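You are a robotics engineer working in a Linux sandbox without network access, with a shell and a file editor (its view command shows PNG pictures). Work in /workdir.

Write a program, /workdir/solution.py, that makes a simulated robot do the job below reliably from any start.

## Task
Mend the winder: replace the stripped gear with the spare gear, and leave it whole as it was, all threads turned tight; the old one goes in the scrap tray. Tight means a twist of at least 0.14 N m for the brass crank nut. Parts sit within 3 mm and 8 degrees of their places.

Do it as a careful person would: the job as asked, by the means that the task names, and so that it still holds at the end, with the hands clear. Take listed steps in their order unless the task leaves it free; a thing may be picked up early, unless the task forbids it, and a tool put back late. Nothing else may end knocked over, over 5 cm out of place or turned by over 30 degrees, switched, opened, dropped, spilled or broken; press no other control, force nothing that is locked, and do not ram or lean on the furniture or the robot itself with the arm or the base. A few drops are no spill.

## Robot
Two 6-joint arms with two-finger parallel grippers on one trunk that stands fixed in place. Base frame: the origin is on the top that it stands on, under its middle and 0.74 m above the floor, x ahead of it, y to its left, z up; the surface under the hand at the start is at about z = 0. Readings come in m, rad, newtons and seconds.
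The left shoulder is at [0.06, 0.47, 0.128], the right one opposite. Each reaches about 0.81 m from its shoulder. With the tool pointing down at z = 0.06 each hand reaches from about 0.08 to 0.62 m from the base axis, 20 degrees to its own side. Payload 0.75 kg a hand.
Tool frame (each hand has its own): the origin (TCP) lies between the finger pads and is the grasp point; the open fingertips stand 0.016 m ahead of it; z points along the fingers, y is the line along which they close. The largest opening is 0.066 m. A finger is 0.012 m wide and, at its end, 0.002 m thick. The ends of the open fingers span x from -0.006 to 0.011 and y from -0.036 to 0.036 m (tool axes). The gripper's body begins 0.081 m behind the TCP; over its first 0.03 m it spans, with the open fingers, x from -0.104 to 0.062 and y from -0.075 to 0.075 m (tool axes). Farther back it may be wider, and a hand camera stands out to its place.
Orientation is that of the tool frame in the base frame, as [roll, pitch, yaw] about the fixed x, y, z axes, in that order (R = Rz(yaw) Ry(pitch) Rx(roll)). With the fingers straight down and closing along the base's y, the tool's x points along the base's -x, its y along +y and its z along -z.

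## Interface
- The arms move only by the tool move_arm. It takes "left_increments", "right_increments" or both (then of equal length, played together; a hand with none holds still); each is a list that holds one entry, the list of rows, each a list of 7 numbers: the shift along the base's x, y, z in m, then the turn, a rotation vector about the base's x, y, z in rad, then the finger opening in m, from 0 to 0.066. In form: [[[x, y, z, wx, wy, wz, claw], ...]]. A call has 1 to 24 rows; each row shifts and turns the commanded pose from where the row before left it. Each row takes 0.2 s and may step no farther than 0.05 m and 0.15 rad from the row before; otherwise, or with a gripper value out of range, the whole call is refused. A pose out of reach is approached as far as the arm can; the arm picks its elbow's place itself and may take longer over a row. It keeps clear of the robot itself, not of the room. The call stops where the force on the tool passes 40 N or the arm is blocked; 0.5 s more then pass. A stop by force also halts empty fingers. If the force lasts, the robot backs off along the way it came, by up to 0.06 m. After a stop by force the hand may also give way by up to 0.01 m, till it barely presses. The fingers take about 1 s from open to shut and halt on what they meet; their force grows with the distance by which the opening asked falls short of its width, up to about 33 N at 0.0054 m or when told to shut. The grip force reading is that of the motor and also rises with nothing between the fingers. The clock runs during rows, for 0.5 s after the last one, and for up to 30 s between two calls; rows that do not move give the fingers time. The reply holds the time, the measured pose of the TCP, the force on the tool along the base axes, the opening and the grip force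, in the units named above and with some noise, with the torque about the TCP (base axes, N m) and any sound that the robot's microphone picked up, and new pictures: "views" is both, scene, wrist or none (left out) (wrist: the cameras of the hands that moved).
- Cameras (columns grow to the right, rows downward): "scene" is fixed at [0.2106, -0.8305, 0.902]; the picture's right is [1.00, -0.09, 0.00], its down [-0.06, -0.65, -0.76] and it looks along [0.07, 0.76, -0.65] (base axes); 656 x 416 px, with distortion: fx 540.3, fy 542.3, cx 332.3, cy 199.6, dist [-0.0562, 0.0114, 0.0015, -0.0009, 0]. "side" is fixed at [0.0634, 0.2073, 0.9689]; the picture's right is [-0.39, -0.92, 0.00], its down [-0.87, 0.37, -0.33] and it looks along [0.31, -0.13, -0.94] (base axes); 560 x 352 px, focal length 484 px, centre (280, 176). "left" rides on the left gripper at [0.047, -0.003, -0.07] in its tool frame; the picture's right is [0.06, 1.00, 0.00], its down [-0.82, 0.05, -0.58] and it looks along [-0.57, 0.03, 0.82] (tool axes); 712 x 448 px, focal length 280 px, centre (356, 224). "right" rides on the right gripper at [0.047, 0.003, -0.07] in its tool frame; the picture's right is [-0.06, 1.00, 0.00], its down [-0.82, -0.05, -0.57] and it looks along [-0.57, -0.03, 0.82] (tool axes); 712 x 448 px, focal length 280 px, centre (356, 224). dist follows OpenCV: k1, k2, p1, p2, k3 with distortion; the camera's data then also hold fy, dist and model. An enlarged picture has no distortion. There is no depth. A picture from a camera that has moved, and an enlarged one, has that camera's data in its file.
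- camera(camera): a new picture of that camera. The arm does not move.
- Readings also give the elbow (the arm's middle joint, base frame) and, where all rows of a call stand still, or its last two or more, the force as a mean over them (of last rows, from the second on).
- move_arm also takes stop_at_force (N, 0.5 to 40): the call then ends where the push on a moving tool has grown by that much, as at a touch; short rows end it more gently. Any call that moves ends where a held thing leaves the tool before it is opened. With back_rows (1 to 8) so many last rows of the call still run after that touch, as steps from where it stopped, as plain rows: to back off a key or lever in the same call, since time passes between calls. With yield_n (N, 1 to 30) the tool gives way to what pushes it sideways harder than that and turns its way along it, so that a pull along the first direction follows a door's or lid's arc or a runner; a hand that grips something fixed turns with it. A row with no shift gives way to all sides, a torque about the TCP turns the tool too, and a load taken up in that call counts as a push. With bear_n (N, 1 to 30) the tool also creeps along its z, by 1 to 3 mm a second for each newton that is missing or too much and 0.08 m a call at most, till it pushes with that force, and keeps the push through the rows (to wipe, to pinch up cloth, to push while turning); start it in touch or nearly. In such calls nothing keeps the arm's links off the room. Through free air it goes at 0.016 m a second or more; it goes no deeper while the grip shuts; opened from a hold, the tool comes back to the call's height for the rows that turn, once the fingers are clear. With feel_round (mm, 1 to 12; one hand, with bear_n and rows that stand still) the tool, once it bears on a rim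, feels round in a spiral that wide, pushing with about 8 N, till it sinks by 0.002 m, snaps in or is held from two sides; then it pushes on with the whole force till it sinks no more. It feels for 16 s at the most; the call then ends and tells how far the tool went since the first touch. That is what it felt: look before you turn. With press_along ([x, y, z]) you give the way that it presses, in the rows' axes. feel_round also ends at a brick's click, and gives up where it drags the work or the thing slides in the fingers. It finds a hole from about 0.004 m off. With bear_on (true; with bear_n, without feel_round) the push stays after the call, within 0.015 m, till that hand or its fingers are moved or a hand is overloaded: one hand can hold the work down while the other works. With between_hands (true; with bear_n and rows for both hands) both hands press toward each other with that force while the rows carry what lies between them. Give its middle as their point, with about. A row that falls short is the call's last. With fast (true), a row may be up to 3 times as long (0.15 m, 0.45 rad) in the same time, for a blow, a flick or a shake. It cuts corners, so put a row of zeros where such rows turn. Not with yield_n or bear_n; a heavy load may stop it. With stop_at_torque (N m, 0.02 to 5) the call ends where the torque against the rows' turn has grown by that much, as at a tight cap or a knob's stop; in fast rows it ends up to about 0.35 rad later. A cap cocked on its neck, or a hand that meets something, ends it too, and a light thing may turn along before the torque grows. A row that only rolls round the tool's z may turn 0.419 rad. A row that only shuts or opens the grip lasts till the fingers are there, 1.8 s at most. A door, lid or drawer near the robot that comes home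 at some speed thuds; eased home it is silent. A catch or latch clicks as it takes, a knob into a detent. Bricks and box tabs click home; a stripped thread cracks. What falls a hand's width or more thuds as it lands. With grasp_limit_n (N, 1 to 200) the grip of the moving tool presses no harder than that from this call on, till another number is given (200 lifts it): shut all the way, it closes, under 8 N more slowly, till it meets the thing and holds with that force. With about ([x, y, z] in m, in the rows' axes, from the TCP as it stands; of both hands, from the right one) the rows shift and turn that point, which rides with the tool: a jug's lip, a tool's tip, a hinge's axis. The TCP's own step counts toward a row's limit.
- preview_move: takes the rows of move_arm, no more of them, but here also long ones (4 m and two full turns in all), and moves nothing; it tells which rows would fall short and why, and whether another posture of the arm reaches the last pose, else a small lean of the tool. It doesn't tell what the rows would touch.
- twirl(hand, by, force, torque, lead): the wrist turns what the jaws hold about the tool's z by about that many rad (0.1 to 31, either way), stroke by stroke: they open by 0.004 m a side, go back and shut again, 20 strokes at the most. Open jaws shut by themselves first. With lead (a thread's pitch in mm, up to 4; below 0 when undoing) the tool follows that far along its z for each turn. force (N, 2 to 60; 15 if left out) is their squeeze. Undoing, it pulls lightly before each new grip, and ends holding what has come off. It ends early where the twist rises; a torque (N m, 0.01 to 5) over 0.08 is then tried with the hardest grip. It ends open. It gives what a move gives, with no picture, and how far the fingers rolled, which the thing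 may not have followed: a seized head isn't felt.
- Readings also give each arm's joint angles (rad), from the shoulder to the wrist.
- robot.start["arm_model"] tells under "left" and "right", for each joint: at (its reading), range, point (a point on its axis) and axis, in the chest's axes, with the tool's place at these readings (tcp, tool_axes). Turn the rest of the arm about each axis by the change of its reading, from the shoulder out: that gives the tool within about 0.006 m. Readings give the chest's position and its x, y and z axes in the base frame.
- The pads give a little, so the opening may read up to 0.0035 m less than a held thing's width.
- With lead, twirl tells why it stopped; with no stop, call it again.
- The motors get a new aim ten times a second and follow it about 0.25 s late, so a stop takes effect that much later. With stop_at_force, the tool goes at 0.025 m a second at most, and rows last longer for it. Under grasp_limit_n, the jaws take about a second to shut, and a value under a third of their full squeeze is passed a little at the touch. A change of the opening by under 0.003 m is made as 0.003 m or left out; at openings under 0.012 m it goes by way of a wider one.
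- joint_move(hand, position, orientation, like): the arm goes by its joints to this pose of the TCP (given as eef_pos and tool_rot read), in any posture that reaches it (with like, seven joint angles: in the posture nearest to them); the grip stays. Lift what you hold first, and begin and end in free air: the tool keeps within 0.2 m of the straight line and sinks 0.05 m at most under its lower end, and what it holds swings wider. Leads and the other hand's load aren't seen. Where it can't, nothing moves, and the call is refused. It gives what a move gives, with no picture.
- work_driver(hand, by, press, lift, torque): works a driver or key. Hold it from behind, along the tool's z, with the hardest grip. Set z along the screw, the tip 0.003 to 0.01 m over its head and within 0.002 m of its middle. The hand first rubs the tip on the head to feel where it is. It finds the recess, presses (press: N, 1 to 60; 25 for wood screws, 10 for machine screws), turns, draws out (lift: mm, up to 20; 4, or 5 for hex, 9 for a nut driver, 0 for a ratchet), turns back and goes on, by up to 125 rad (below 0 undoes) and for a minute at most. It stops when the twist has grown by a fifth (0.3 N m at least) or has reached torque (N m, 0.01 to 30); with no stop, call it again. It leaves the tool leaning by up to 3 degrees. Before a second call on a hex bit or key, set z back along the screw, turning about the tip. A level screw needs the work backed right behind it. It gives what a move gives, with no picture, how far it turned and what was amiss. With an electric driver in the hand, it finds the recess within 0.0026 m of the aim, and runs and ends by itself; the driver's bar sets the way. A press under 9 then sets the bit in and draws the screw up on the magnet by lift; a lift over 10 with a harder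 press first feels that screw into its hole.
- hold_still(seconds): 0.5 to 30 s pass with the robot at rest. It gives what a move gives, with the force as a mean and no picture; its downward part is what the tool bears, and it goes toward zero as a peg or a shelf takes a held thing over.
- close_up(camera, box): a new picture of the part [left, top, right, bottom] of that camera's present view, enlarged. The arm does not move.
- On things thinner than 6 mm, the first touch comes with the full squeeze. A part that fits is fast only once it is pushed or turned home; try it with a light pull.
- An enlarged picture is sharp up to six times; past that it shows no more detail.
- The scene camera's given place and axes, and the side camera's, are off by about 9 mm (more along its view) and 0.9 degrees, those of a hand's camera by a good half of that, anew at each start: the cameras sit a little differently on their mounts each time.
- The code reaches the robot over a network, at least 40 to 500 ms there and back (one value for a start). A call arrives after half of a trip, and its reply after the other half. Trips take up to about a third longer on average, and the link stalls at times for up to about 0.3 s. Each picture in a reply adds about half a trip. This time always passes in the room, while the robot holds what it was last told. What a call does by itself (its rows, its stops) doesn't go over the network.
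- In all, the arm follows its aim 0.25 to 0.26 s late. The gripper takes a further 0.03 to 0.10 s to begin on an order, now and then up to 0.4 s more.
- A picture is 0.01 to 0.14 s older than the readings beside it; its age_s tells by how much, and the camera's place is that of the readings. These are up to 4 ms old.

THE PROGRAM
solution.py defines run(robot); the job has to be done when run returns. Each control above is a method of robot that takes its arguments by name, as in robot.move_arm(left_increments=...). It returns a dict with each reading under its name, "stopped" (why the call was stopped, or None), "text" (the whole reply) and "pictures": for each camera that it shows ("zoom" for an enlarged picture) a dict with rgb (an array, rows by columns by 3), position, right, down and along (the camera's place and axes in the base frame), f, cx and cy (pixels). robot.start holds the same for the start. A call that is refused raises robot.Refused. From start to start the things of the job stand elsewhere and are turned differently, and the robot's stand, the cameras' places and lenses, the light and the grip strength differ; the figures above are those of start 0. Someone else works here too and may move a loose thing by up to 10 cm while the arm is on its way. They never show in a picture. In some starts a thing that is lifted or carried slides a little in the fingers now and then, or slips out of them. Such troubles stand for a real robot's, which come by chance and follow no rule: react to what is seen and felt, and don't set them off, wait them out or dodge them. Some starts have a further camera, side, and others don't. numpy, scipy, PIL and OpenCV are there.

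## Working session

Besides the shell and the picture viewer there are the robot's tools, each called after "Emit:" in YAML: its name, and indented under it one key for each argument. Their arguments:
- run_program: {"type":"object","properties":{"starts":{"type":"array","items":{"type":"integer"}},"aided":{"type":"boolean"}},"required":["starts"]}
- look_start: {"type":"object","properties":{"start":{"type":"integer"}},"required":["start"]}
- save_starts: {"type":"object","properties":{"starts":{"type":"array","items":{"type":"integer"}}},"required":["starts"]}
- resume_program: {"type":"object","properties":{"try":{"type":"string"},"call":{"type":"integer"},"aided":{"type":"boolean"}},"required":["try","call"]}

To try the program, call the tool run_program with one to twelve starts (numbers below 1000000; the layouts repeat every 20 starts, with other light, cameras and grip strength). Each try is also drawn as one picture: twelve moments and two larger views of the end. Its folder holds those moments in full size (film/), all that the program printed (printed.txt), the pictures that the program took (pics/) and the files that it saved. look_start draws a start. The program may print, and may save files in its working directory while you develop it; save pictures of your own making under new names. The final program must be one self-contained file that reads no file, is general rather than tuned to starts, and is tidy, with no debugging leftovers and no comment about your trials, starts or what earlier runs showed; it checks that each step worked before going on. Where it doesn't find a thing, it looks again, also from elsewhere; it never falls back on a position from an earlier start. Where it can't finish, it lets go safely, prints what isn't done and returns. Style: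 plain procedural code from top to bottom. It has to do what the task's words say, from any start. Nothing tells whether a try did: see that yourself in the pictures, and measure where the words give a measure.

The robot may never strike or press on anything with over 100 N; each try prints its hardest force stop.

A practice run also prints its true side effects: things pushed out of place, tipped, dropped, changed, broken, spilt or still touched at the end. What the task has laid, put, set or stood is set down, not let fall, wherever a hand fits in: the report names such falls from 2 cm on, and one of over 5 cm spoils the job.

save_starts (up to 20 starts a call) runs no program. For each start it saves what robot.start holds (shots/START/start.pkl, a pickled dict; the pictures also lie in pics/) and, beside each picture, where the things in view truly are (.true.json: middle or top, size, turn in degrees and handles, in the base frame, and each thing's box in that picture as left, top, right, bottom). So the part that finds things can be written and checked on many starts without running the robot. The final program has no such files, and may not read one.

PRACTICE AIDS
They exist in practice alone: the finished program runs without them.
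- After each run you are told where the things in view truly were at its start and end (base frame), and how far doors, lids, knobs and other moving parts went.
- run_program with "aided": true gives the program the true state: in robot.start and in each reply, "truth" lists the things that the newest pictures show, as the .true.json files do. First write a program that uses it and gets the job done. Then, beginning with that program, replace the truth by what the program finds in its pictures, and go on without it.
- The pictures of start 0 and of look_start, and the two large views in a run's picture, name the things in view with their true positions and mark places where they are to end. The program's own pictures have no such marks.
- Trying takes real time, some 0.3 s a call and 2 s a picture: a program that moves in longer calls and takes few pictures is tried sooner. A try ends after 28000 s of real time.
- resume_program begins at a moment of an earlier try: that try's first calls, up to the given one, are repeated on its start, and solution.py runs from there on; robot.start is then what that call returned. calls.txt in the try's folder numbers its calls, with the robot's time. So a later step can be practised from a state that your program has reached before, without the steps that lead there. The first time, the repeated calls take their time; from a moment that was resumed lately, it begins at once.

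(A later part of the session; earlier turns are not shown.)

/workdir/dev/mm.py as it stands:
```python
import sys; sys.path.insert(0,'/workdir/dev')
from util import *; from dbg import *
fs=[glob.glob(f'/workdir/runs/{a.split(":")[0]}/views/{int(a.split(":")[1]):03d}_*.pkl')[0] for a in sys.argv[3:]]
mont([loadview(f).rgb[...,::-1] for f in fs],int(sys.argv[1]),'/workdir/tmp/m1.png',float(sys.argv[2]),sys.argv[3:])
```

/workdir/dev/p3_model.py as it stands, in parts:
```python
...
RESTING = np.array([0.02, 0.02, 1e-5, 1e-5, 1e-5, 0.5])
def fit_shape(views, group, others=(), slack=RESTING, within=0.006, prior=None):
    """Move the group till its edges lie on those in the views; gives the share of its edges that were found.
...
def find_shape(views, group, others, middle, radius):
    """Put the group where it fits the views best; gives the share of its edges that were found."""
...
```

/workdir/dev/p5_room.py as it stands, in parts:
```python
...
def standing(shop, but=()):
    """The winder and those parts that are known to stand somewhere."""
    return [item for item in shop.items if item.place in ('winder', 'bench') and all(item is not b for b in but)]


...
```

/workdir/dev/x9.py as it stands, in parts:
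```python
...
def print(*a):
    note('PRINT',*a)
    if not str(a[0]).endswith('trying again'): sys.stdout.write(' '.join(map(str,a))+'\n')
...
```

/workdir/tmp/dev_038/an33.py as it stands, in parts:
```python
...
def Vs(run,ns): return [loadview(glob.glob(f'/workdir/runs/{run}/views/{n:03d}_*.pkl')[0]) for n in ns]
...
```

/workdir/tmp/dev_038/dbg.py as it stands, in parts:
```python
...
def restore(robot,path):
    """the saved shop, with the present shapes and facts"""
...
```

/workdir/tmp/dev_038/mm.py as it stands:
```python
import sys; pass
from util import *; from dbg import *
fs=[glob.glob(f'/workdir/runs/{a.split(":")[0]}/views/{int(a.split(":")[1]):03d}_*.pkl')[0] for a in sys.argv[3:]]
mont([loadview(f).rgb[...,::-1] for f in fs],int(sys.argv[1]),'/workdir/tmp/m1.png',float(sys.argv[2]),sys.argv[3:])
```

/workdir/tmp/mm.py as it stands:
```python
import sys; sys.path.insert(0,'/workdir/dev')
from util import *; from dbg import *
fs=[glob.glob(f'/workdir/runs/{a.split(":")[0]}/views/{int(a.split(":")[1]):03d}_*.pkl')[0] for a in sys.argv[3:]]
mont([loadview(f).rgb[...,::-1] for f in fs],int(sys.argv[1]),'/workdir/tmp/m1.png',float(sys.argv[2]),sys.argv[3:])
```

```bash
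cd /workdir/dev; cat p3_model.py; cat an33.py; cat an50.py; ls ../runs/045_start66 | head -40
```

```text
from p2_arm import *
#---8<---

# ---------------------------------------------------------------- fitting shapes to pictures
# A thing is a list of solids (blocks and drums, in millimetres) with a pose. A solid's edges are sought by
# their change of 'colour', by 'any' change where it is shiny, or not at all; rough is the size of its teeth.

COLOURS = {'mat': (95, 150, 115), 'wood': (215, 195, 160), 'red': (195, 55, 50), 'white': (225, 220, 210),
           'black': (50, 47, 47), 'brass': (190, 145, 35), 'hole': (45, 35, 25), 'steel': (150, 148, 145),
           'felt': (150, 142, 145), 'blue': (160, 185, 215), 'amber': (220, 165, 85), 'shade': (110, 100, 90)}


def block(colour, x0, x1, y0, y1, z0, z1, edges='colour', rough=0.0):
    return Record(round=False, colour=colour, edges=edges, rough=rough / 1000,
                  size=np.array([x0, x1, y0, y1, z0, z1]) / 1000)


def drum(colour, x, y, r0, r1, z0, z1, edges='colour', rough=0.0):
    return Record(round=True, colour=colour, edges=edges, rough=rough / 1000,
                  size=np.array([x, y, r0, r1, z0, z1]) / 1000)


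def footprint(solid, spacing):
    """Points round a solid's lower rim, in their order."""
    if solid.round:
        x, y, r0, _, z0, _ = solid.size
        a = np.linspace(0, 2 * np.pi, max(8, int(7 * r0 / spacing)), endpoint=False)
        return np.column_stack([x + r0 * np.cos(a), y + r0 * np.sin(a), 0 * a + z0])
    x0, x1, y0, y1, z0, _ = solid.size
    corners = np.array([[x1, y1, z0], [x0, y1, z0], [x0, y0, z0], [x1, y0, z0]])
    return np.vstack([np.linspace(a, b, int(norm(b - a) / spacing) + 1, endpoint=False)
                      for a, b in zip(corners, np.roll(corners, -1, 0))])


def rims(solid, spacing=0.012):
    low = footprint(solid, spacing)
    taper = (low - low.mean(0)) * (solid.size[3] / solid.size[2] - 1) if solid.round else 0
    return np.vstack([low, low + taper + UP * (solid.size[5] - solid.size[4])])


def part_points(item):
    return np.vstack([rims(solid) for solid in item.solids] + [rims(item.solids[0]).mean(0)])


def bounds(item):
    """The thing's middle in its own frame, and how far it reaches from there."""
    points = part_points(item)
    middle = (points.min(0) + points.max(0)) / 2
    return middle, np.linalg.norm(points - middle, axis=1).max()


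def palette_of(things):
    return np.array([COLOURS[solid.colour] for item in things for solid in item.solids] + [COLOURS['mat']], float)


def shift_group(group, T):
    """Give the first thing this pose, and take the others along."""
    change = T @ np.linalg.inv(group[0].T)
    for item in group:
        item.T = change @ item.T


def distance_to(solid, eye, d):
    """How far along each ray the solid begins, in its own frame."""
    with np.errstate(divide='ignore', invalid='ignore'):
        if not solid.round:
            ends = (solid.size.reshape(3, 2).T[:, None] - eye) / d
            near, far = ends.min(0).max(1), ends.max(0).min(1)
            return np.where((near < far) & (near > 0), near, np.inf)
        x, y, r0, r1, z0, z1 = solid.size
        o, taper = eye[:2] - [x, y], (r1 - r0) / (z1 - z0)
        r, dr = r0 + taper * (eye[2] - z0), taper * d[:, 2]
        a, b = np.sum(d[:, :2] ** 2, 1) - dr ** 2, d[:, :2] @ o - r * dr
        wall = (-b - np.sqrt(b * b - a * (o @ o - r * r))) / a
        height = eye[2] + wall * d[:, 2]
        best = np.where((height > z0) & (height < z1) & (wall > 0), wall, np.inf)
        for z, radius in ((z0, r0), (z1, r1)):
            t = (z - eye[2]) / d[:, 2]
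            on_lid = (np.linalg.norm(o + t[:, None] * d[:, :2], axis=1) < radius) & (t > 0)
            best = np.where(on_lid, np.minimum(best, t), best)
        return best


def cast(view, things, pixels):
    """For each pixel, the number of the solid that shows there (the last number is the mat), and its depth."""
    d, depths = rays(view, pixels), []
    for item in things:
        camera = inv(item.T) @ view.T
        depths += [distance_to(solid, camera[:3, 3], d @ camera[:3, :3].T) for solid in item.solids]
    depths = np.array(depths + [np.full(len(d), 99.0)])
    return depths.argmin(0), depths.min(0)


def outline_of(solid, eye, spacing):
    """Points along a solid's edges, with the edges' directions."""
    points, tangents, lines = [], [], []
    if solid.round:
        x, y, r0, r1, z0, z1 = solid.size
        for r, z in ((r0, z0), (r1, z1))[int(z1 - z0 < 2e-4):]:
            count = max(12, int(2 * np.pi * r / spacing))
            a = np.arange(count) * 2 * np.pi / count
            points.append(np.column_stack([x + r * np.cos(a), y + r * np.sin(a), 0 * a + z]))
            tangents.append(np.column_stack([-np.sin(a), np.cos(a), 0 * a]))
        graze = (r0 + (r1 - r0) * (eye[2] - z0) / (z1 - z0)) / max(np.hypot(eye[0] - x, eye[1] - y), 1e-6)
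        if abs(graze) < 0.98:
            for a in np.arctan2(eye[1] - y, eye[0] - x) + np.array([-1, 1]) * np.arccos(graze):
                lines.append([[x + r * np.cos(a), y + r * np.sin(a), z] for r, z in ((r0, z0), (r1, z1))])
    else:
        corners = np.stack(np.meshgrid(*solid.size.reshape(3, 2), indexing='ij'), -1).reshape(8, 3)
        lines = [[corners[i], corners[i + k]] for k in (1, 2, 4) for i in range(8) if not i & k]
    for a, b in np.array(lines).reshape(-1, 2, 3):
        count = int(norm(b - a) / spacing)
        points.append(a + np.outer((np.arange(count) + 1) / (count + 1), b - a))
        tangents.append(np.tile(unit(b - a), (count, 1)))
    return np.vstack(points), np.vstack(tangents)


def expected_edges(view, group, others):
    """The group's edges that should show in the view, in its first thing's frame, with the change across each."""
    things = list(group) + list(others)
    solids = [solid for item in things for solid in item.solids]
    rows, number = [], 0
    for item in group:
        eye = apply(inv(item.T), view.T[:3, 3])
        for solid in item.solids:
            if solid.edges:
                points, tangents = outline_of(solid, eye, max(4 * norm(eye - UP * solid.size[5]) / view.f, 0.0006))
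                points, tangents = apply(item.T, points), tangents @ item.T[:3, :3].T
                rows.append(np.column_stack([points, tangents, [number] * len(points)]))
            number += 1
    rows = np.vstack(rows)
    pixels, normals = edge_normals(view, rows[:, :3], rows[:, 3:6])
    depth = apply(inv(view.T), rows[:, :3])[:, 2]
    keep = inside(view, pixels, 2) & (depth > 0.02) & ~behind_fingers(view, pixels)
    rows, pixels, normals, depth = rows[keep], pixels[keep], normals[keep], depth[keep]
    owner, palette = rows[:, 6].astype(int), palette_of(things)
    shown, depths = cast(view, things, np.vstack([pixels + k * normals for k in (0.3, -0.3, 2, -2)]))
    shown, depths = shown.reshape(4, -1), depths.reshape(4, -1)
    keep = ((shown[0] == owner) != (shown[1] == owner)) & (depths[:2].min(0) > depth - 0.004)
    keep &= np.all(palette[shown[:2]] == palette[shown[2:]], axis=(0, 2))
    change = palette[shown[0]] - palette[shown[1]]
    change -= 0.55 * change.mean(1, keepdims=True)
    shiny = np.array([solid.edges == 'any' for solid in solids])[owner]
    keep &= (np.linalg.norm(change, axis=1) > 30) | shiny
    back = inv(group[0].T)
    return Record(points=apply(back, rows[keep, :3]), tangents=rows[keep, 3:6] @ back[:3, :3].T, owner=owner[keep],
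                  change=unit(change[keep]), shiny=shiny[keep], rough=np.array([s.rough for s in solids])[owner[keep]])


def match_edges(view, edges, T, reach):
    """Each edge point's place and normal, how far along that the picture's edge lies, and how sure that is."""
    points = apply(T, edges.points)
    pixels, normals = edge_normals(view, points, edges.tangents @ T[:3, :3].T)
    limit = reach + edges.rough * view.f / apply(inv(view.T), points)[:, 2]
    span = int(limit.max())
    slope = slopes(view, pixels, normals, span)
    as_expected = np.einsum('nkc,nc->nk', slope, edges.change)
    response = np.where(edges.shiny[:, None], 0.6 * np.linalg.norm(slope, axis=2), as_expected)
    away = np.abs(np.linspace(-span, span, response.shape[1])) / limit[:, None]
    offset, strength = peak(response * np.exp(-0.35 * away ** 2 * (reach > 3)) * (away < 1.01), span)
    return points, normals, offset, np.clip((strength - 2) / 6, 0, 1)


RESTING = np.array([0.02, 0.02, 1e-5, 1e-5, 1e-5, 0.5])


def fit_shape(views, group, others=(), slack=RESTING, within=0.006, prior=None):
    """Move the group till its edges lie on those in the views; gives the share of its edges that were found.

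    slack is how far it may lie from the prior pose, in shifts and turns, or the covariance of these."""
    lead = group[0]
    prior = lead.T.copy() if prior is None else prior
    firm = np.linalg.inv(slack) if np.ndim(slack) == 2 else np.diag(1 / np.asarray(slack) ** 2)
    for stage, part in enumerate((1, 1, 0.7, 0.5, 0.3, 0.2, 0.1, 0.05, 0.05)):
        if stage % 2 == 0:
            expected = [expected_edges(view, group, others) for view in views]
        info, pull, found = firm.copy(), firm @ gap(prior, lead.T), [np.zeros(8)]
        for view, edges in zip(views, expected):
            if len(edges.points):
                scale = view.f / norm(view.T[:3, 3] - apply(lead.T, edges.points.mean(0)))
                reach = int(np.clip(part * within * scale, 3, 30))
                points, normals, offset, sure = match_edges(view, edges, lead.T, reach)
                sharp = max(0.35 * reach, 1.5e-4 * scale) + 2 * edges.rough * scale
                weight = sure / (1 + (offset / sharp) ** 2) ** 2 / (4 * sharp ** 2)
                J = edge_rows(view, points, normals, lead.T[:3, 3])
                info, pull = info + J.T @ (J * weight[:, None]), pull + J.T @ (weight * offset)
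                found.append(sure * (np.abs(offset) < max(1.3, 5e-4 * scale) + edges.rough * scale))
        shift_group(group, moved(lead.T, np.linalg.solve(info, pull)))
    return float(np.mean(np.concatenate(found)))


def search(views, group, middle, radius, count=4):
    """The likeliest poses, with their scores, within radius of middle and at the group's present height."""
    lead = group[0]
    turns = [0.0] if all(solid.round for solid in lead.solids) else np.arange(36) * np.pi / 18
    size = max(norm(footprint(solid, 0.01)[0, :2]) for solid in lead.solids)
    cell = float(np.clip(size / 14, 0.0015, 0.006))
    sky = Record(T=pose(np.diag([1.0, -1, -1]), lead.T[:3, 3] + 5 * UP), f=20 / (2.5 * cell),
                 centre=np.array([500, 500]), rgb=np.zeros((1000, 1000, 0)), grip=None)
    edges = expected_edges(sky, group, [])
    points = apply(lead.T, edges.points) - [*lead.T[:2, 3], 0]
    normals = np.cross(edges.tangents @ lead.T[:3, :3].T, UP) * 1.3 * cell
    usable = np.flatnonzero(edges.change.any(1) & (np.linalg.norm(normals, axis=1) > cell))
    n, pad = int(radius / cell), int(np.abs(points[:, :2]).max() * 1.5 / cell) + 4
    steps = np.arange(-n - pad, n + pad + 1) * cell
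    ground = np.stack(np.meshgrid(middle[0] + steps, middle[1] + steps, [0.0], indexing='ij'), -1)[:, :, 0]
    total, seen = np.zeros((2, len(turns), 2 * n + 1, 2 * n + 1), np.float32)
    for view in views:
        layers = {}
        for i in usable:
            key = (round(points[i, 2], 3), *edges.change[i].round(1))
            if key not in layers:
                pixels = project(view, ground + UP * key[0]).astype(np.float32)
                tinted = view.soft @ np.float32(key[1:]) / 30
                layer = cv2.remap(tinted, pixels[..., 0], pixels[..., 1], cv2.INTER_LINEAR)
                layers[key] = np.where(inside(view, pixels) & ~behind_fingers(view, pixels), layer, np.float32('nan'))
            probes = np.einsum('kab,sb->ksa', turn(np.outer(turns, UP)), points[i] + np.outer([1, -1], normals[i]))
            for k, pair in enumerate(np.rint(probes[..., :2] / cell).astype(int) + pad):
                a, b = (layers[key][u:u + 2 * n + 1, v:v + 2 * n + 1] for u, v in pair)
                step = a - b
                seen[k] += step == step
                total[k] += np.fmax(np.minimum(step, 1), -1) + (step != step)
    score, places = total / (seen + 0.7 * len(usable)), []
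    for _ in range(count):
        k, u, v = np.unravel_index(np.argmax(score), score.shape)
        T = pose(turn(UP * turns[k]) @ lead.T[:3, :3], ground[u + pad, v + pad] + UP * lead.T[2, 3])
        places.append((float(score[k, u, v]), T))
        near = np.abs(wrap(np.asarray(turns) - turns[k])) < 0.6
        score[near, max(u - 5, 0):u + 6, max(v - 5, 0):v + 6] = -1
    return places, 2 * cell


def in_sight(views, group, others):
    """The share of the group's edges that the other things do not hide."""
    shown, whole = (sum(len(expected_edges(view, group, things).points) for view in views) for things in (others, []))
    return min(shown / max(whole, 1), 1.0)


def find_shape(views, group, others, middle, radius):
    """Put the group where it fits the views best; gives the share of its edges that were found."""
    places, within = search(views, group, middle, radius)
    fits = []
    for score, T in places:
        shift_group(group, T)
        share = fit_shape(views, group, others, RESTING, within + 0.002) * in_sight(views, group, others)
        fits.append((share * score, share, group[0].T))
    _, share, T = max(fits, key=lambda fit: fit[0])
    shift_group(group, T)
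    return share
from p7_job import *; from util import *; from dbg import *
def Vs(run,ns): return [loadview(glob.glob(f'/workdir/runs/{run}/views/{n:03d}_*.pkl')[0]) for n in ns]
def P(x,y,z,*e): return pose(Rotation.from_euler('xyz',e,degrees=True).as_matrix(),np.array([x,y,z])/1000)
if __name__=='__main__':
    shop=make_things(); c=shop.cover; ims=[]
    for run,ns,T in (('032_start22',range(77,83),P(291.5,208,33.7,179.4,-5.5,56.7)),('032_start24',range(96,102),P(264.8,-59.6,34.6,178.1,-1,87)),('032_start30',range(49,55),P(266,-97.2,59.5,-179.9,25.7,-24))):
        vs=Vs(run,ns); out=[]
        for k,F in enumerate([np.eye(3),turn([np.pi,0,0]),turn([0,np.pi,0]),turn([0,0,np.pi])]):
            m=np.array([0.0142,0,0.01015]); c.T=T@pose(F,m-F@m); s=fit_shape(vs,[c],[],FREE,0.005); out.append((s,c.T)); print(run,k,round(s,2),mm(c.T))
        c.T=max(out,key=lambda o:o[0])[1]; ims.append(overlay(vs[3],[c]))
        if run=='032_start22':
            v=vs[3]; v2=vs[1]
            # profile across the walls at rim height
            for vv in (v,v2,vs[5]):
              for name,a,b in (('end-',[-0.070,0.005,0],[-0.058,0.005,0]),('end+',[0.098,0.005,0],[0.086,0.005,0]),('y-',[0.01,-0.047,0],[0.01,-0.035,0]),('y+',[0.01,0.047,0],[0.01,0.035,0])):
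                pts=np.linspace(a,b,25); px=project(vv,apply(c.T,pts)); 
                if inside(vv,px).all(): print(name,sample(vv.rgb.astype(np.float32),px)[:,0].astype(int))
    mont(ims,3,'/workdir/tmp/m1.png',0.8,['a','b','c'])
from an47 import *
shop=bare_shop(); shop.nut.T=shop.nut.seat.copy(); shop.spare.T=shop.spare.seat.copy()
order=[shop.base,shop.large,shop.pinion,shop.old,shop.cover,shop.cone,shop.crank,shop.nut]; rng=np.random.default_rng(0); worst={}
for _ in range(60):
    shift_group(order,upright(*rng.uniform(0.2,0.3,2),0,rng.uniform(-3,3)))
    for k in range(3,8):
        item,others=order[k],order[:k]
        tops = heights_of(others); floor = cv2.erode(tops, np.ones((7, 7))); pts=apply(item.T,part_points(item))
        worst.setdefault(item.name,[]).append((aloft(pts,floor),aloft(pts,tops)))
for n,w in worst.items(): print(n,'floor min',round(np.min(w,0)[0]*1e3,1),'tops max',round(np.max(w,0)[1]*1e3,1))
calls.txt
film
film.png
log.pkl
out.txt
pics
printed.txt
s735.pkl
solution.py
stat.pkl
views
```

```bash
cd /workdir/dev; cat ../runs/045_start66/out.txt | cut -c1-200 | head -70; ls ../runs/045_start66/views | head -40; cat p4_parts.py; cat dbg.py
```

```text
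735 v0 == fit the crank sim 1749 wall 2108
739 v1 sight winder 0.84 True [371.0 89.1 0.0 | 0.0 -0.0 -131.9] d [-0.3 0.0 -0.0 | 0.0 0.0 0.1]
739 v1     apart [371.1 89.1 0.0 | 0.0 -0.0 -131.9] [0.7 0.2 16.0 | -0.0 0.0 0.2] [50.5 0.3 16.0 | 0.0 -0.0 4.0]
740 v2 shank large gear [(0.86, np.float64(-3.3)), (0.9, np.float64(-4.3)), (0.53, np.float64(8.3))]
740 v2 grasp left crank 0.1 [1.5 0.0 3.2 | 180.0 0.0 180.0] [333.4 399.2 8.2 | 180.0 0.0 149.9]
745 v4   free crank 0.94 [332.7 399.4 -0.9 | -0.6 0.2 -30.5]
745 v4 sight crank 0.93 True [332.4 399.6 -0.0 | -0.0 0.0 -30.3] d [0.3 -0.3 -5.0 | -0.0 0.0 -0.2]
748 v4 ODD {'stopped': 'stopped in row 4 (left hand): the force on the tool passed its limit at 54 N (the readings are from after the stop); the commanded pose is now the measured one', 'stopped in ro
748 v4 MISHAP the left arm was stopped: stopped in row 4 (left hand): the force on the tool passed its limit at 54 N (the readings are from after the stop); the commanded pose is now the measured one
753 v5 sight winder 0.87 True [371.2 89.0 0.0 | 0.0 -0.0 -132.0] d [0.1 -0.1 -0.0 | -0.0 0.0 -0.1]
753 v5     apart [371.1 89.0 0.0 | -0.0 -0.0 -132.0] [0.6 0.3 16.0 | -0.0 0.0 0.2] [50.4 0.4 16.0 | 0.0 -0.0 -0.3]
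754 v6 shank large gear [(0.78, np.float64(0.8)), (0.49, np.float64(-11.1)), (0.85, np.float64(3.7))]
754 v6 grasp left crank 3.4 [37.9 0.8 23.0 | -180.0 0.0 -165.0] [365.5 381.2 23.0 | -180.0 -0.0 164.7]
759 v8   free crank 0.96 [333.3 400.1 -0.4 | 0.8 -0.5 -30.5]
759 v8 sight crank 0.95 True [333.1 400.0 -0.0 | 0.0 0.0 -30.6] d [0.6 0.4 0.0 | 0.0 -0.0 -0.3]
764 v8   settled 3 [0.2 0.4 -0.2 | 0.5 0.2 -0.3]
765 v8 width crank 16.6
767 v10   free crank 0.92 [333.3 400.9 -0.6 | 0.2 -0.1 -29.4]
767 v10 in fingers crank 0.89 [0.1 0.8 -0.0 | -0.0 0.0 1.1]
767 v10 hold crank [36.9 7.9 23.6 | 179.8 0.9 -166.7]
768 v10 lifted crank [-0.9 1.4 19.9 | 0.1 -0.2 -0.1] 16.6
772 v12   fits [(0.96, '[333.9 401.0 24.8 | -0.3 1.9 -29.6]')]
772 v12 check_hold crank 0.98 0.96 True [0.2 -0.0 0.0 | 0.2 1.2 -0.3]
773 v12 set_down crank [335.0 400.0 5.0 | 0.0 0.0 -30.0] 3.4
774 v12   dip 0.022 0.0 1.08 24.2
775 v12   dip 0.022 0.0 0.17 23.3
775 v12  stands -4.3
777 v12 MISHAP the crank lay askew in the fingers
782 v13 sight winder 0.83 True [371.1 89.0 0.0 | -0.0 -0.0 -132.0] d [-0.0 0.1 -0.0 | 0.0 0.0 0.0]
782 v13     apart [371.2 89.0 0.0 | -0.0 -0.0 -132.0] [0.6 0.2 16.0 | -0.0 0.0 0.2] [50.5 0.3 16.0 | 0.0 -0.0 3.4]
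783 v14 shank large gear [(0.77, np.float64(-2.8)), (0.55, np.float64(-14.5)), (0.53, np.float64(6.6))]
783 v14 grasp left crank 0.1 [1.5 0.0 3.2 | 180.0 0.0 180.0] [336.6 399.7 8.2 | 180.0 0.0 149.9]
788 v16   free crank 0.93 [335.0 399.8 -0.6 | -0.5 0.3 -30.1]
788 v16 sight crank 0.92 True [334.8 400.0 -0.0 | -0.0 0.0 -29.9] d [-0.5 -0.4 -5.0 | -0.0 0.0 0.2]
791 v16 ODD {'stopped': 'stopped in row 4 (left hand): the force on the tool passed its limit at 53 N (the readings are from after the stop); the commanded pose is now the measured one', 'stopped in r
791 v16 MISHAP the left arm was stopped: stopped in row 4 (left hand): the force on the tool passed its limit at 53 N (the readings are from after the stop); the commanded pose is now the measured one
819 v26 map anew [325.9 436.2 0.0 | -0.0 -0.0 76.2] [325.9 436.2 0.0 | -0.0 -0.0 76.2]
823 v27 sight winder 0.87 True [371.4 89.0 0.0 | -0.0 -0.0 -132.1] d [0.3 -0.0 -0.0 | -0.0 0.0 -0.1]
823 v27     apart [371.3 89.0 0.0 | -0.0 -0.0 -132.1] [0.6 0.3 16.0 | -0.0 0.0 0.3] [50.4 0.4 16.0 | 0.0 0.0 0.6]
824 v28 shank large gear [(0.79, np.float64(-0.3)), (0.5, np.float64(-9.3)), (0.56, np.float64(8.3))]
824 v28 grasp left crank 3.4 [37.9 0.8 23.0 | -180.0 0.0 -165.0] [368.1 381.8 23.0 | -180.0 -0.0 165.1]
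829 v30   free crank 0.96 [335.7 400.5 -0.7 | 0.9 -0.4 -30.0]
829 v30 sight crank 0.95 True [335.4 400.2 -0.0 | 0.0 0.0 -30.1] d [0.6 0.2 0.0 | 0.0 -0.0 -0.2]
832 v30   settled 1 [-0.5 0.3 -0.9 | 0.0 0.3 0.2]
833 v30 width crank 16.0
835 v32   free crank 0.92 [335.5 400.8 0.1 | 0.8 0.0 -29.5]
835 v32 in fingers crank 0.86 [0.0 0.4 0.0 | -0.0 -0.0 0.4]
835 v32 hold crank [36.1 9.0 22.9 | -179.8 0.5 -165.3]
836 v32 lifted crank [0.4 -0.2 20.6 | 0.0 -0.2 -0.1] 16.0
840 v34   fits [(0.97, '[333.2 400.3 25.0 | -0.5 1.4 -29.7]')]
840 v34 check_hold crank 0.94 0.97 True [0.4 -0.2 -0.6 | 0.2 1.1 -0.4]
841 v34 set_down crank [335.0 400.0 5.0 | 0.0 0.0 -30.0] 3.6
842 v34   dip 0.022 0.0 0.9 25.2
843 v34   dip 0.022 0.0 0.4 22.3
844 v34   dip 0.022 0.0 0.03 22.2
844 v34  stands -4.9
846 v34 MISHAP the crank lay askew in the fingers
851 v35 sight winder 0.88 True [371.0 89.1 0.0 | -0.0 -0.0 -132.0] d [-0.3 0.0 -0.0 | 0.0 0.0 0.1]
851 v35     apart [371.1 89.0 0.0 | -0.0 -0.0 -132.0] [0.6 0.3 16.0 | -0.0 0.0 0.2] [50.4 0.3 16.0 | 0.0 0.0 0.3]
852 v36 shank large gear [(0.83, np.float64(0.0)), (0.57, np.float64(-16.5)), (0.86, np.float64(4.0))]
852 v36 grasp left crank 0.1 [1.5 0.0 3.2 | 180.0 0.0 180.0] [335.5 399.5 8.2 | 180.0 0.0 149.9]
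857 v38   free crank 0.93 [333.8 399.5 -1.1 | -0.7 0.1 -30.1]
857 v38 sight crank 0.9 True [333.5 399.8 -0.0 | -0.0 0.0 -29.9] d [-0.8 -0.5 -5.0 | -0.0 0.0 0.3]
860 v38 ODD {'stopped': 'stopped in row 4 (left hand): the force on the tool passed its limit at 54 N (the readings are from after the stop); the commanded pose is now the measured one', 'stopped in r
860 v38 MISHAP the left arm was stopped: stopped in row 4 (left hand): the force on the tool passed its limit at 54 N (the readings are from after the stop); the commanded pose is now the measured one
865 v39 sight winder 0.83 True [370.9 89.1 0.0 | -0.0 -0.0 -131.9] d [-0.2 0.1 -0.0 | 0.0 0.0 0.1]
865 v39     apart [371.0 89.2 0.0 | -0.0 -0.0 -131.9] [0.6 0.2 16.0 | -0.0 0.0 0.2] [50.5 0.3 16.0 | 0.0 0.0 4.4]
866 v40 shank large gear [(0.87, np.float64(-3.9)), (0.87, np.float64(-5.2)), (0.4, np.float64(13.0))]
866 v40 grasp left crank 3.4 [37.9 0.8 23.0 | -180.0 0.0 -165.0] [366.7 381.6 23.0 | -180.0 -0.0 165.1]
871 v42   free crank 0.96 [334.6 400.2 -0.3 | 0.9 -0.3 -30.1]
001_measure_shank.pkl
002_measure_shankZ.pkl
003_approach.pkl
004_approachZ.pkl
005_measure_shank.pkl
006_measure_shankZ.pkl
007_approach.pkl
008_approachZ.pkl
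009_pick_up.pkl
010_pick_upZ.pkl
011_check_hold.pkl
012_check_holdZ.pkl
013_measure_shank.pkl
014_measure_shankZ.pkl
015_approach.pkl
016_approachZ.pkl
017_survey.pkl
018_survey.pkl
019_survey.pkl
020_survey.pkl
021_survey.pkl
022_survey.pkl
023_survey.pkl
024_survey.pkl
025_survey.pkl
026_survey.pkl
027_measure_shank.pkl
028_measure_shankZ.pkl
029_approach.pkl
030_approachZ.pkl
031_pick_up.pkl
032_pick_upZ.pkl
033_check_hold.pkl
034_check_holdZ.pkl
035_measure_shank.pkl
036_measure_shankZ.pkl
037_approach.pkl
038_approachZ.pkl
039_measure_shank.pkl
040_measure_shankZ.pkl
from p3_model import *
#---8<---

# ---------------------------------------------------------------- the winder's parts and the trays
# Each part's frame lies in the middle of its underside; the winder's x runs from the cone toward the crank.
# seat: the part's place on the winder (x, z). grasp: the point taken, in its frame. headings: the hand's turns
# that suit it. symmetry: the turn after which it fits again. opening, width: of the fingers, open and on it.
# entries: heights over its seat where it meets a pin or a shank. stems: the pieces by which it can be taken
# however it lies, each with its middle (x, z), its width, and the hand's leans from the part's top that reach it.

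ROUND = np.arange(12) * np.pi / 6
LENGTHWISE = [np.pi / 2, -np.pi / 2]


def thing(name, solids, **facts):
    return Record(name=name, solids=solids, T=np.eye(4), place=None, **facts)


def part(name, solids, seat, grasp, headings, symmetry, opening, width, entries, *stems):
    return thing(name, solids, seat=upright(seat[0] / 1000, 0, seat[1] / 1000), grasp=np.array(grasp) / 1000,
                 headings=headings, symmetry=symmetry, opening=opening / 1000, width=width / 1000,
                 entries=np.array(entries) / 1000, stems=stems, failed=[])


def stem(x, z, width, leans=(0.0, 2.8), headings=np.arange(48) * np.pi / 24):
    return Record(point=np.array([x, 0, z]) / 1000, width=width / 1000, leans=leans, headings=headings)


def middle_gear(name, colour):
    solids = [drum(colour, 0, 0, 21, 21, 0, 10, rough=1.5), drum(colour, 0, 0, 8.6, 8.6, 10, 16, edges=None),
              drum('shade', 0, 0, 4.33, 4.33, 16, 16.05), drum('shade', 0, 0, 4.33, 4.33, -0.05, 0)]
    return part(name, solids, (-7.5, 16), (0, 0, 2.2), ROUND, np.pi / 6, 55, 40.7, [16], stem(0, 5, 40.7))


def shafted_gear(name, x, radius, top):
    solids = [drum('black', 0, 0, radius, radius, 0, 10, rough=1.5), drum('black', 0, 0, 10, 10, 10, 35.5),
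              block('black', -6.7, 6.7, -6.7, 6.7, 35.5, top)]
    return thing(name, solids, seat=upright(x / 1000, 0, 0.016))


def make_things():
    base = [block('wood', -102.1, 102.1, -55.1, 55.1, 4, 13.4),
            block('wood', -101.55, 101.55, -54.55, 54.55, 13.4, 14.6),
            block('wood', -99, 99, -52, 52, 14.6, 16, edges=None),
            drum('steel', 50, 0, 4, 4, 16, 78, edges='any'), drum('steel', 50, 0, 4, 3, 78, 80, edges='any'),
            drum('steel', -7.5, 0, 3.8, 2, 16, 31.8, edges=None), drum('steel', -92, 45, 2, 2, 16, 90, edges=None),
            drum('steel', -95, 42, 9, 9, 90, 107, edges=None)]
    cover = [block('red', -65.8, 94.2, -43, 43, 17.3, 20.3), block('red', -5.3, 6.7, -21.5, 21.5, 20.3, 34)]
    cover += [block('red', -65.8, 94.2, y, y + 3, 0, 17.3) for y in (-43, 40)]
    cover += [block('red', x, x + 3, -40, 40, 0, 17.3) for x in (-65.8, 91.2)]
    cover += [drum('black', x, 0, 10.7, 10.7, z, z + 0.05) for x in (50, -43.6) for z in (20.3, 17.25)]
    cone = [drum('white', 0, 0, 38, 38, 0.3, 2.5), drum('white', 0, 0, 19.5, 19.5, 2.5, 11),
            drum('white', 0, 0, 19.5, 13.8, 11, 89.2), drum('shade', 0, 0, 9.9, 9.9, 89.2, 89.25)]
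    crank = [drum('red', 0, 0, 13.8, 13.8, 0.2, 15.8), block('red', 10, 41, -7.9, 7.9, 0.2, 9.2),
             drum('black', 35, 0, 8.8, 8.8, 14.5, 36.2), drum('black', 35, 0, 5, 5, 9.2, 14.5, edges=None),
             block('black', -7.25, 7.25, -7.25, 7.25, 15.8, 15.85, edges='any')]
    nut = [drum('brass', 0, 0, 14.7, 14.7, 3.9, 14.5, None), drum('brass', 0, 0, 14.7, 14.7, 14.5, 14.6, 'any', 0.4),
           drum('hole', 0, 0, 4.2, 4.2, 14.6, 14.65, 'any'), drum('brass', 0, 0, 14.7, 14.7, 3.895, 3.9, 'any', 0.4),
           drum('brass', 0, 0, 8.5, 8.5, 0, 3.85, None), drum('hole', 0, 0, 4.6, 4.6, -0.05, 0, 'any', 0.4)]
    end_walls = [stem(x, 7, 2.1, (2.1, 2.8), LENGTHWISE) for x in (-64.3, 92.7)]
    return Record(
        base=thing('winder', base),
        large=shafted_gear('large gear', 50, 35.5, 52), pinion=shafted_gear('pinion', -43.6, 15, 50),
        old=middle_gear('stripped gear', 'amber'), spare=middle_gear('spare gear', 'white'),
        cover=part('cover', cover, (0, 16.1), (0.7, 0, 23), LENGTHWISE, 2 * np.pi, 28, 11.1, [35, 18],
                   stem(0.7, 29, 11.1, (0.0, 1.0), LENGTHWISE), *end_walls),
        cone=part('cone', cone, (-43.6, 52.2), (0, 0, 63), ROUND, 2 * np.pi, 50, 29.7, [14], stem(0, 62, 30.5)),
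        crank=part('crank', crank, (50, 52.3), (0, 0, 3.2), [0.0, np.pi], 2 * np.pi, 40, 25.8, [16],
                   stem(35, 27, 16.5)),
        nut=part('nut', nut, (50, 76.6), (0, 0, 4), ROUND, np.pi / 6, 38, 28.3, [3.4], stem(0, 9.2, 28.3)),
        scrap=thing('scrap tray', [block('black', -64.7, 64.7, -49.3, 49.3, 21.2, 25.2, rough=0.6),
                                   block('black', -62.6, 62.6, -47.1, 47.1, 0, 21.2, rough=0.6)]),
        tray=thing('blue tray', [block('blue', -130, 130, -150, 150, 9.6, 12.2)]))
"""dev helpers used inside runs"""
import pickle,os,numpy as np,cv2,time
from scipy.spatial.transform import Rotation
N=[0]; ROBOT=[None]; OUT=[None]; T0=time.time()
def note(*a):
    if ROBOT[0] is None: print(*a); return
    if OUT[0] is None: OUT[0]=open('out.txt','w')
    print(f'{ROBOT[0].n} v{N[0]}',*a,file=OUT[0],flush=True)
def mm(T):
    T=np.asarray(T)
    v=np.r_[T[:3,3]*1000,np.degrees(Rotation.from_matrix(T[:3,:3]).as_euler('xyz'))] if T.ndim==2 else np.r_[T[:3]*1000,np.degrees(T[3:])]
    return '['+' '.join(f'{x:.1f}' for x in v[:3])+' |'+''.join(f' {x:.1f}' for x in v[3:])+']'
def keep(view,tag=None):
    if ROBOT[0] is None: return view
    if tag is None:
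        import inspect
        st=[f.function for f in inspect.stack(0)[1:6]]; tag=[f for f in st if f not in('look','enlarge','look_closely','sight_part')][0]+'Z'*(st[0]=='enlarge')
    os.makedirs('views',exist_ok=True); N[0]+=1
    d={k:v for k,v in vars(view).items() if k!='soft'}
    d['rgb']=cv2.imencode('.png',d['rgb'])[1]
    if SHOP[0] is not None: d['things']={k:(v.T.copy(),v.place) for k,v in vars(SHOP[0]).items() if hasattr(v,'solids')}
    pickle.dump(d,open(f'views/{N[0]:03d}_{tag.replace(" ","")}.pkl','wb')); return view
SHOP=[None]
def loadview(path):
    from types import SimpleNamespace
    d=pickle.load(open(path,'rb'))
    if d['rgb'].ndim<3: d['rgb']=cv2.imdecode(d['rgb'],1)
    d['soft']=cv2.GaussianBlur(d['rgb'].astype(np.float32),(0,0),0.8)
    return SimpleNamespace(**d)
def checkpoint(shop,name):
    SHOP[0]=shop
    if ROBOT[0] is None: return
    note('==',name,f'sim {ROBOT[0].t:.0f} wall {time.time()-T0:.0f}')
    for a in shop.arms: a.robot=None
    shop.views=[]; pickle.dump((shop,name),open(f's{ROBOT[0].n}.pkl','wb'))
    for a in shop.arms: a.robot=ROBOT[0]
def restore(robot,path):
    """the saved shop, with the present shapes and facts"""
    from p4_parts import make_things
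    shop,name=pickle.load(open(path,'rb'))
    for a in shop.arms: a.robot=robot; a.sightings=getattr(a,'sightings',[]); a.width=getattr(a,'width',0)
    for k,t in vars(make_things()).items():
        if hasattr(shop,k): vars(getattr(shop,k)).update({f:v for f,v in vars(t).items() if f not in('T','place')})
        else: setattr(shop,k,t)
    SHOP[0]=shop; shop.obstacles[-1]=0.27; shop.obstacles[:,[0,-1]]=0.27
    return shop,name
def save_state(arms,extra=None,name='state'):
    pickle.dump(([{k:v for k,v in vars(a).items() if k!='robot'} for a in arms],extra),open(name+'.pkl','wb'))
def load_state(robot,path):
    from types import SimpleNamespace
    A,extra=pickle.load(open(path,'rb'))
    return [SimpleNamespace(robot=robot,**a) for a in A],extra

def stat(arm,path,mark,way,learn,relax,dwell):
    if ROBOT[0] is None: return
    import inspect
    with open('stat.pkl','ab') as f: pickle.dump(dict(n=ROBOT[0].n,arm=arm.name,q0=path[0],rows=len(path),mark=mark,way=way,q=arm.q,learn=learn,relax=relax,dwell=dwell,held=arm.held and arm.held.name,by=[x.function for x in inspect.stack(0)[2:5]]),f)
```

```bash
cd /workdir/dev; cat > an51.py <<'EOF'
from an33 import *
shop,_=restore(None,'/workdir/runs/045_start66/s735.pkl')
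was=shop.tray.T.copy()
for ns in (range(17,27),range(47,57)):
    vs=Vs('045_start66',ns)
    for mid,r in (((0.3,0.0),0.5),(was[:2,3],0.2)):
        shop.tray.T=was.copy(); t=time.time()
        s=find_shape(vs,[shop.tray],standing(shop),mid,r); print(mid,r,round(s,2),mm(shop.tray.T),round(time.time()-t,1))
    shop.tray.T=was.copy(); print('old',fit_shape(vs,[shop.tray],standing(shop),RESTING,0.004),mm(shop.tray.T))
EOF
python3 an51.py; python3 mm.py 3 0.6 045_start66:17 045_start66:18 045_start66:21; grep -n "blue tray" ../runs/04[034]_*/out.txt | cut -c1-150 | head -30
```

```text
(0.3, 0.0) 0.5 0.27 [557.4 -441.4 0.0 | -0.0 -0.0 -93.5] 5.7
[0.33 0.44] 0.2 0.89 [389.9 538.5 0.0 | -0.0 0.0 81.6] 2.7
old 0.019444881664556928 [325.3 437.0 0.0 | -0.0 -0.0 75.9]
(0.3, 0.0) 0.5 0.27 [558.4 -441.5 0.0 | -0.0 -0.0 -92.9] 5.7
[0.33 0.44] 0.2 0.91 [392.8 538.2 0.0 | -0.0 0.0 81.7] 2.8
old 0.01933475402887152 [326.6 437.5 0.0 | -0.0 -0.0 76.0]
../runs/044_start41/out.txt:8:25 v10 found blue tray 0.95 [317.0 423.7 0.0 | 0.0 -0.0 -93.0]
../runs/044_start47/out.txt:8:25 v10 found blue tray 0.95 [309.6 253.7 -0.0 | 0.0 -0.0 -104.7]
../runs/044_start53/out.txt:8:25 v10 found blue tray 0.92 [337.9 423.1 0.0 | -0.0 0.0 95.4]
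../runs/044_start58/out.txt:8:25 v10 found blue tray 0.95 [345.7 451.4 0.0 | -0.0 0.0 89.4]
../runs/044_start60/out.txt:8:26 v10 found blue tray 0.91 [330.2 440.6 0.0 | -0.0 0.0 86.1]
../runs/044_start66/out.txt:8:25 v10 found blue tray 0.95 [325.9 436.2 0.0 | -0.0 -0.0 76.2]
../runs/044_start69/out.txt:34:26 v10 found blue tray 0.91 [308.5 413.3 0.0 | -0.0 0.0 83.0]
../runs/044_start75/out.txt:8:25 v10 found blue tray 0.92 [312.3 248.3 0.0 | -0.0 0.0 104.7]
```

View /workdir/tmp/m1.png

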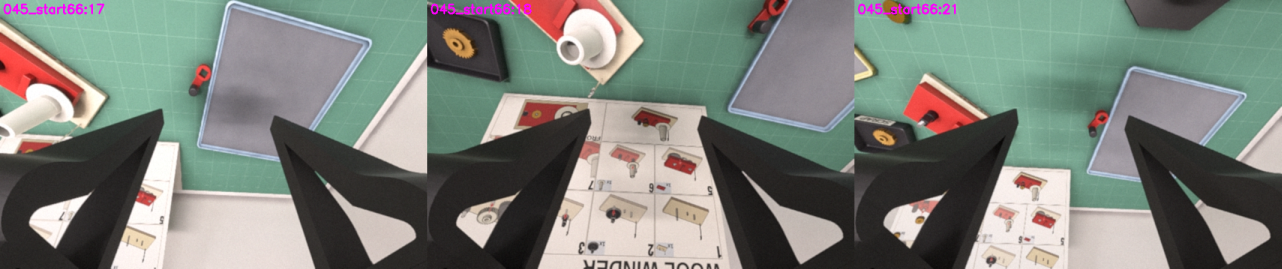

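```bash
cd /workdir/dev; grep -nE "==|MISHAP|set_down|stands|look_for|INJ|slip|drop|grasp " ../runs/044_start66/out.txt | cut -c1-170 | head -90; cat x9.py
```

```text
9:25 v10 == take the nut off sim 48 wall 208
85:161 v31 set_down nut [170.0 40.0 0.0 | 0.0 0.0 150.0] 3.8
88:163 v31  stands 0.1
89:165 v31 == take the crank off sim 305 wall 593
90:165 v31 grasp left crank 2.0 [1.5 0.0 3.2 | 180.0 0.0 180.0] [335.6 51.7 55.5 | 180.0 0.0 48.8]
104:187 v38 set_down crank [110.0 175.0 0.0 | 0.0 0.0 -90.0] 4.0
107:189 v38  stands 0.1
108:191 v38 == take the cone off sim 358 wall 673
109:191 v38 grasp left cone 0.1 [-0.7 1.3 63.0 | 180.0 0.0 -60.0] [399.7 122.4 115.2 | -180.0 0.0 168.6]
123:211 v45 set_down cone [245.0 190.0 0.0 | 0.0 0.0 180.0] 4.0
126:213 v45  stands 0.5
127:215 v45 == take the cover off sim 409 wall 768
128:215 v45 grasp left cover 2.3 [0.7 1.5 23.0 | 180.0 0.0 -90.0] [370.1 88.8 39.1 | -180.0 0.0 138.6]
140:226 v47 MISHAP the cover has left the fingers
141:235 v50 look_for cover 0 [371.2 88.3 49.8 | 0.4 -0.1 -131.4]
152:244 v56 grasp left cover 2.3 [0.7 1.5 23.0 | 180.0 0.0 -90.0] [370.2 89.2 39.1 | 180.0 -0.0 138.7]
165:259 v59 set_down cover [335.0 430.0 5.0 | 0.0 0.0 180.0] 3.8
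168:261 v59  stands 0.3
169:263 v59 == put the stripped gear in the scrap tray sim 554 wall 1270
170:263 v59 grasp left stripped gear 2.4 [1.5 0.0 2.2 | 180.0 0.0 180.0] [373.4 94.5 18.2 | 180.0 0.0 48.8]
183:277 v63 MISHAP the left arm was stopped: stopped in row 7 (left hand): the held thing left the tool; the commanded pose is now the measured one
184:286 v66 look_for stripped gear 0 [266.9 27.4 88.5 | 0.1 -0.2 -91.9]
195:295 v72 grasp left stripped gear 12.4 [-0.2 1.3 0.2 | 180.0 -52.1 97.5] [324.9 55.6 45.9 | 174.9 38.4 154.9]
205:308 v76 MISHAP the stripped gear has left the fingers
206:317 v79 look_for stripped gear 0 [327.0 54.0 75.8 | -92.0 -10.9 67.6]
217:326 v85 grasp left stripped gear 12.3 [4.8 -0.6 6.3 | 180.0 68.2 172.5] [320.1 59.8 42.3 | 179.2 -22.3 -20.0]
228:350 v91 set_down stripped gear [602.4 665.7 5.3 | 1.7 14.6 68.1] 3.4
231:352 v91  stands -4.5
233:354 v91 MISHAP the stripped gear lay askew in the fingers
234:363 v94 look_for stripped gear 0 [602.6 665.4 0.8 | 2.1 14.2 67.5]
245:372 v100 grasp left stripped gear 1.1 [0.8 1.3 2.2 | 180.0 0.0 -120.0] [602.3 663.2 2.2 | -180.0 0.0 79.6]
256:391 v106 set_down stripped gear [95.0 -80.0 0.0 | 0.0 0.0 -90.0] 3.2
260:394 v106  stands -0.7
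261:396 v106 grasp right stripped gear 0.1 [0.0 1.5 2.2 | 180.0 0.0 -90.0] [97.1 -81.8 2.2 | 180.0 0.0 180.0]
271:413 v110 MISHAP the stripped gear has left the fingers
272:422 v113 look_for stripped gear 0 [93.3 -80.5 22.0 | -0.1 0.1 -90.1]
283:431 v119 grasp right stripped gear 0.2 [-0.0 -1.5 2.2 | 180.0 0.0 90.0] [95.3 -80.0 2.2 | -180.0 -0.0 -111.9]
295:451 v126 set_down stripped gear [425.6 -112.0 4.0 | -0.0 -0.0 140.6] 1.8
297:452 v126  stands -0.2
300:456 v128 == fit the spare gear sim 1060 wall 2167
301:456 v128 grasp right spare gear 6.0 [1.5 0.0 2.2 | 180.0 0.0 180.0] [240.4 -125.6 7.2 | 180.0 -0.0 180.0]
312:472 v134 set_down spare gear [110.0 -35.0 0.0 | 0.0 0.0 90.0] 2.7
315:474 v134  stands -0.0
316:476 v134 grasp left spare gear 0.1 [-1.5 0.0 2.2 | 180.0 0.0 -0.0] [109.5 -36.1 2.2 | 180.0 0.0 90.1]
345:507 v144 == fit the cover sim 1156 wall 2330
346:507 v144 grasp left cover 0.1 [0.7 1.5 23.0 | 180.0 0.0 -90.0] [334.8 428.8 28.0 | 180.0 0.0 89.9]
356:522 v146 MISHAP the cover has left the fingers
357:531 v149 look_for cover 0 [338.7 429.0 25.5 | -0.2 -0.0 179.4]
368:540 v155 grasp left cover 3.5 [0.7 -3.0 25.0 | 180.0 0.0 90.0] [337.3 431.3 30.0 | 180.0 -0.0 -90.7]
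402:571 v161 == fit the cone sim 1333 wall 2708
406:576 v163 grasp left cone 0.0 [-0.7 1.3 63.0 | 180.0 0.0 -60.0] [245.3 188.9 63.0 | 180.0 0.0 119.8]
418:590 v167 MISHAP the left arm was stopped: stopped in row 10 (left hand): the held thing left the tool; the commanded pose is now the measured one
419:599 v170 look_for cone 0 [395.9 123.2 85.1 | -0.3 -0.1 -131.3]
433:612 v178 grasp left cone 12.4 [-0.2 -0.1 57.0 | 180.0 -40.1 -150.0] [447.1 139.0 47.2 | 176.9 40.0 -138.2]
444:629 v184 set_down cone [350.0 415.0 5.0 | 0.0 0.0 -30.0] 2.7
447:631 v184  stands -0.1
449:633 v184 MISHAP the cone lay askew in the fingers
453:638 v186 grasp left cone 0.1 [0.0 1.5 63.0 | 180.0 0.0 -90.0] [350.2 416.7 68.0 | -180.0 0.0 -119.9]
484:669 v196 == fit the crank sim 1580 wall 3159
488:673 v198 grasp left crank 0.1 [1.5 0.0 3.2 | 180.0 0.0 180.0] [110.4 172.8 3.2 | 180.0 0.0 89.8]
498:686 v202 MISHAP the crank has left the fingers
499:695 v205 look_for crank 0 [110.2 173.6 21.2 | 0.0 -0.2 -89.5]
513:708 v213 grasp left crank 3.4 [38.0 0.4 23.0 | -180.0 0.0 -172.5] [110.9 136.9 23.0 | 180.0 -0.0 98.3]
525:723 v219 MISHAP the crank has swung in the fingers
528:729 v221 set_down crank [335.0 400.0 5.0 | 0.0 0.0 -30.0] 2.7
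532:732 v221  stands -4.3
534:734 v221 MISHAP the crank lay askew in the fingers
538:740 v223 grasp left crank 0.1 [1.5 0.0 3.2 | 180.0 0.0 180.0] [333.4 399.2 8.2 | 180.0 0.0 149.9]
543:748 v225 MISHAP the left arm was stopped: stopped in row 4 (left hand): the force on the tool passed its limit at 47 N (the readings are from after the stop); the com
547:754 v227 grasp left crank 3.4 [37.9 0.8 23.0 | -180.0 0.0 -165.0] [365.4 381.1 23.0 | -180.0 -0.0 164.7]
558:770 v233 set_down crank [335.0 400.0 5.0 | 0.0 0.0 -30.0] 3.6
561:772 v233  stands -5.3
563:774 v233 MISHAP the crank lay askew in the fingers
567:780 v235 grasp left crank 0.1 [1.5 0.0 3.2 | 180.0 0.0 180.0] [337.2 399.8 8.2 | 180.0 0.0 149.7]
572:788 v237 MISHAP the left arm was stopped: stopped in row 4 (left hand): the force on the tool passed its limit at 47 N (the readings are from after the stop); the com
576:794 v239 grasp left crank 3.4 [37.9 0.8 23.0 | -180.0 0.0 -165.0] [368.5 382.2 23.0 | -180.0 -0.0 165.0]
587:812 v245 set_down crank [335.0 400.0 5.0 | 0.0 0.0 -30.0] 3.5
590:814 v245  stands -3.9
592:816 v245 MISHAP the crank lay askew in the fingers
596:822 v247 grasp left crank 0.1 [1.5 0.0 3.2 | 180.0 0.0 180.0] [335.2 400.0 8.2 | 180.0 0.0 149.8]
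601:829 v249 MISHAP the left arm was stopped: stopped in row 7 (left hand): the force on the tool passed its limit at 43 N (the readings are from after the stop); the com
605:835 v251 grasp left crank 3.4 [37.9 0.8 23.0 | -180.0 0.0 -165.0] [366.6 382.4 23.0 | -180.0 -0.0 165.0]
616:851 v257 set_down crank [335.0 400.0 5.0 | 0.0 0.0 -30.0] 3.1
619:853 v257  stands -4.2
621:855 v257 MISHAP the crank lay askew in the fingers
625:861 v259 grasp left crank 0.1 [1.5 0.0 3.2 | 180.0 0.0 180.0] [335.9 400.1 8.2 | 180.0 0.0 149.5]
630:868 v261 MISHAP the left arm was stopped: stopped in row 7 (left hand): the force on the tool passed its limit at 43 N (the readings are from after the stop); the com
634:874 v263 grasp left crank 3.3 [-1.5 0.0 3.2 | 180.0 0.0 -0.0] [332.7 401.5 3.2 | 180.0 0.0 -30.3]
639:882 v265 MISHAP the left arm was stopped: stopped in row 7 (left hand): the force on the tool passed its limit at 44 N (the readings are from after the stop); the com
643:889 v267 grasp left crank 3.4 [37.9 0.8 23.0 | -180.0 0.0 -165.0] [367.5 382.8 23.0 | -180.0 -0.0 164.8]

# stress test: the fingers go slack soon after a lift, anywhere in the job
PLAN=Record(rows=None,drops=set(),rng=None)
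_send,_pick_up,_run=send,pick_up,run
def pick_up(shop,arm,item,width):
    PLAN.rows=None; key=(item.name,item.place,arm.name)
    if key not in PLAN.drops and PLAN.rng.random()<(0.8 if key[:2]==('cover','winder') else 0.15 if item.place=='winder' else 0.45): PLAN.rows=int(PLAN.rng.integers(3,8))
    PLAN.drops.add(key); _pick_up(shop,arm,item,width)
def send(arm,commands,claws=None,**options):
    if PLAN.rows is not None and arm.held is not None and len(commands)>1:
        if len(commands)>PLAN.rows:
            k,PLAN.rows=PLAN.rows,None; commands=commands[:k+3]
            _send(arm,commands,[0.0]*max(len(commands)-3,0)+[arm.width+0.008]*min(3,len(commands)))
            note('DROP',arm.held.name,mm(inv(dbg.SHOP[0].base.T)@grip_pose(arm)@arm.hold),'base',mm(dbg.SHOP[0].base.T))
            return _send(arm,[arm.command]*6,[arm.width+0.008]*2+[0.0]*4)
        PLAN.rows-=len(commands)
    return _send(arm,commands,claws,**options)
_recover=recover
def recover(shop):
    lost=shop.lost or next((a.held for a in shop.arms if has_dropped(a)),None)
    _recover(shop)
    if lost is not None: note('FOUND',lost.name,lost.place,mm(lost.T),'in base',mm(inv(shop.base.T)@lost.T))
def print(*a):
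    note('PRINT',*a)
    if not str(a[0]).endswith('trying again'): sys.stdout.write(' '.join(map(str,a))+'\n')
def run(robot):
    PLAN.rng=np.random.default_rng(int(np.asarray(robot.start['pictures']['left']['rgb']).sum())+5)
    robot=rec.Rec(robot); _run(robot); note('END',f'sim {robot.t:.0f}')
```

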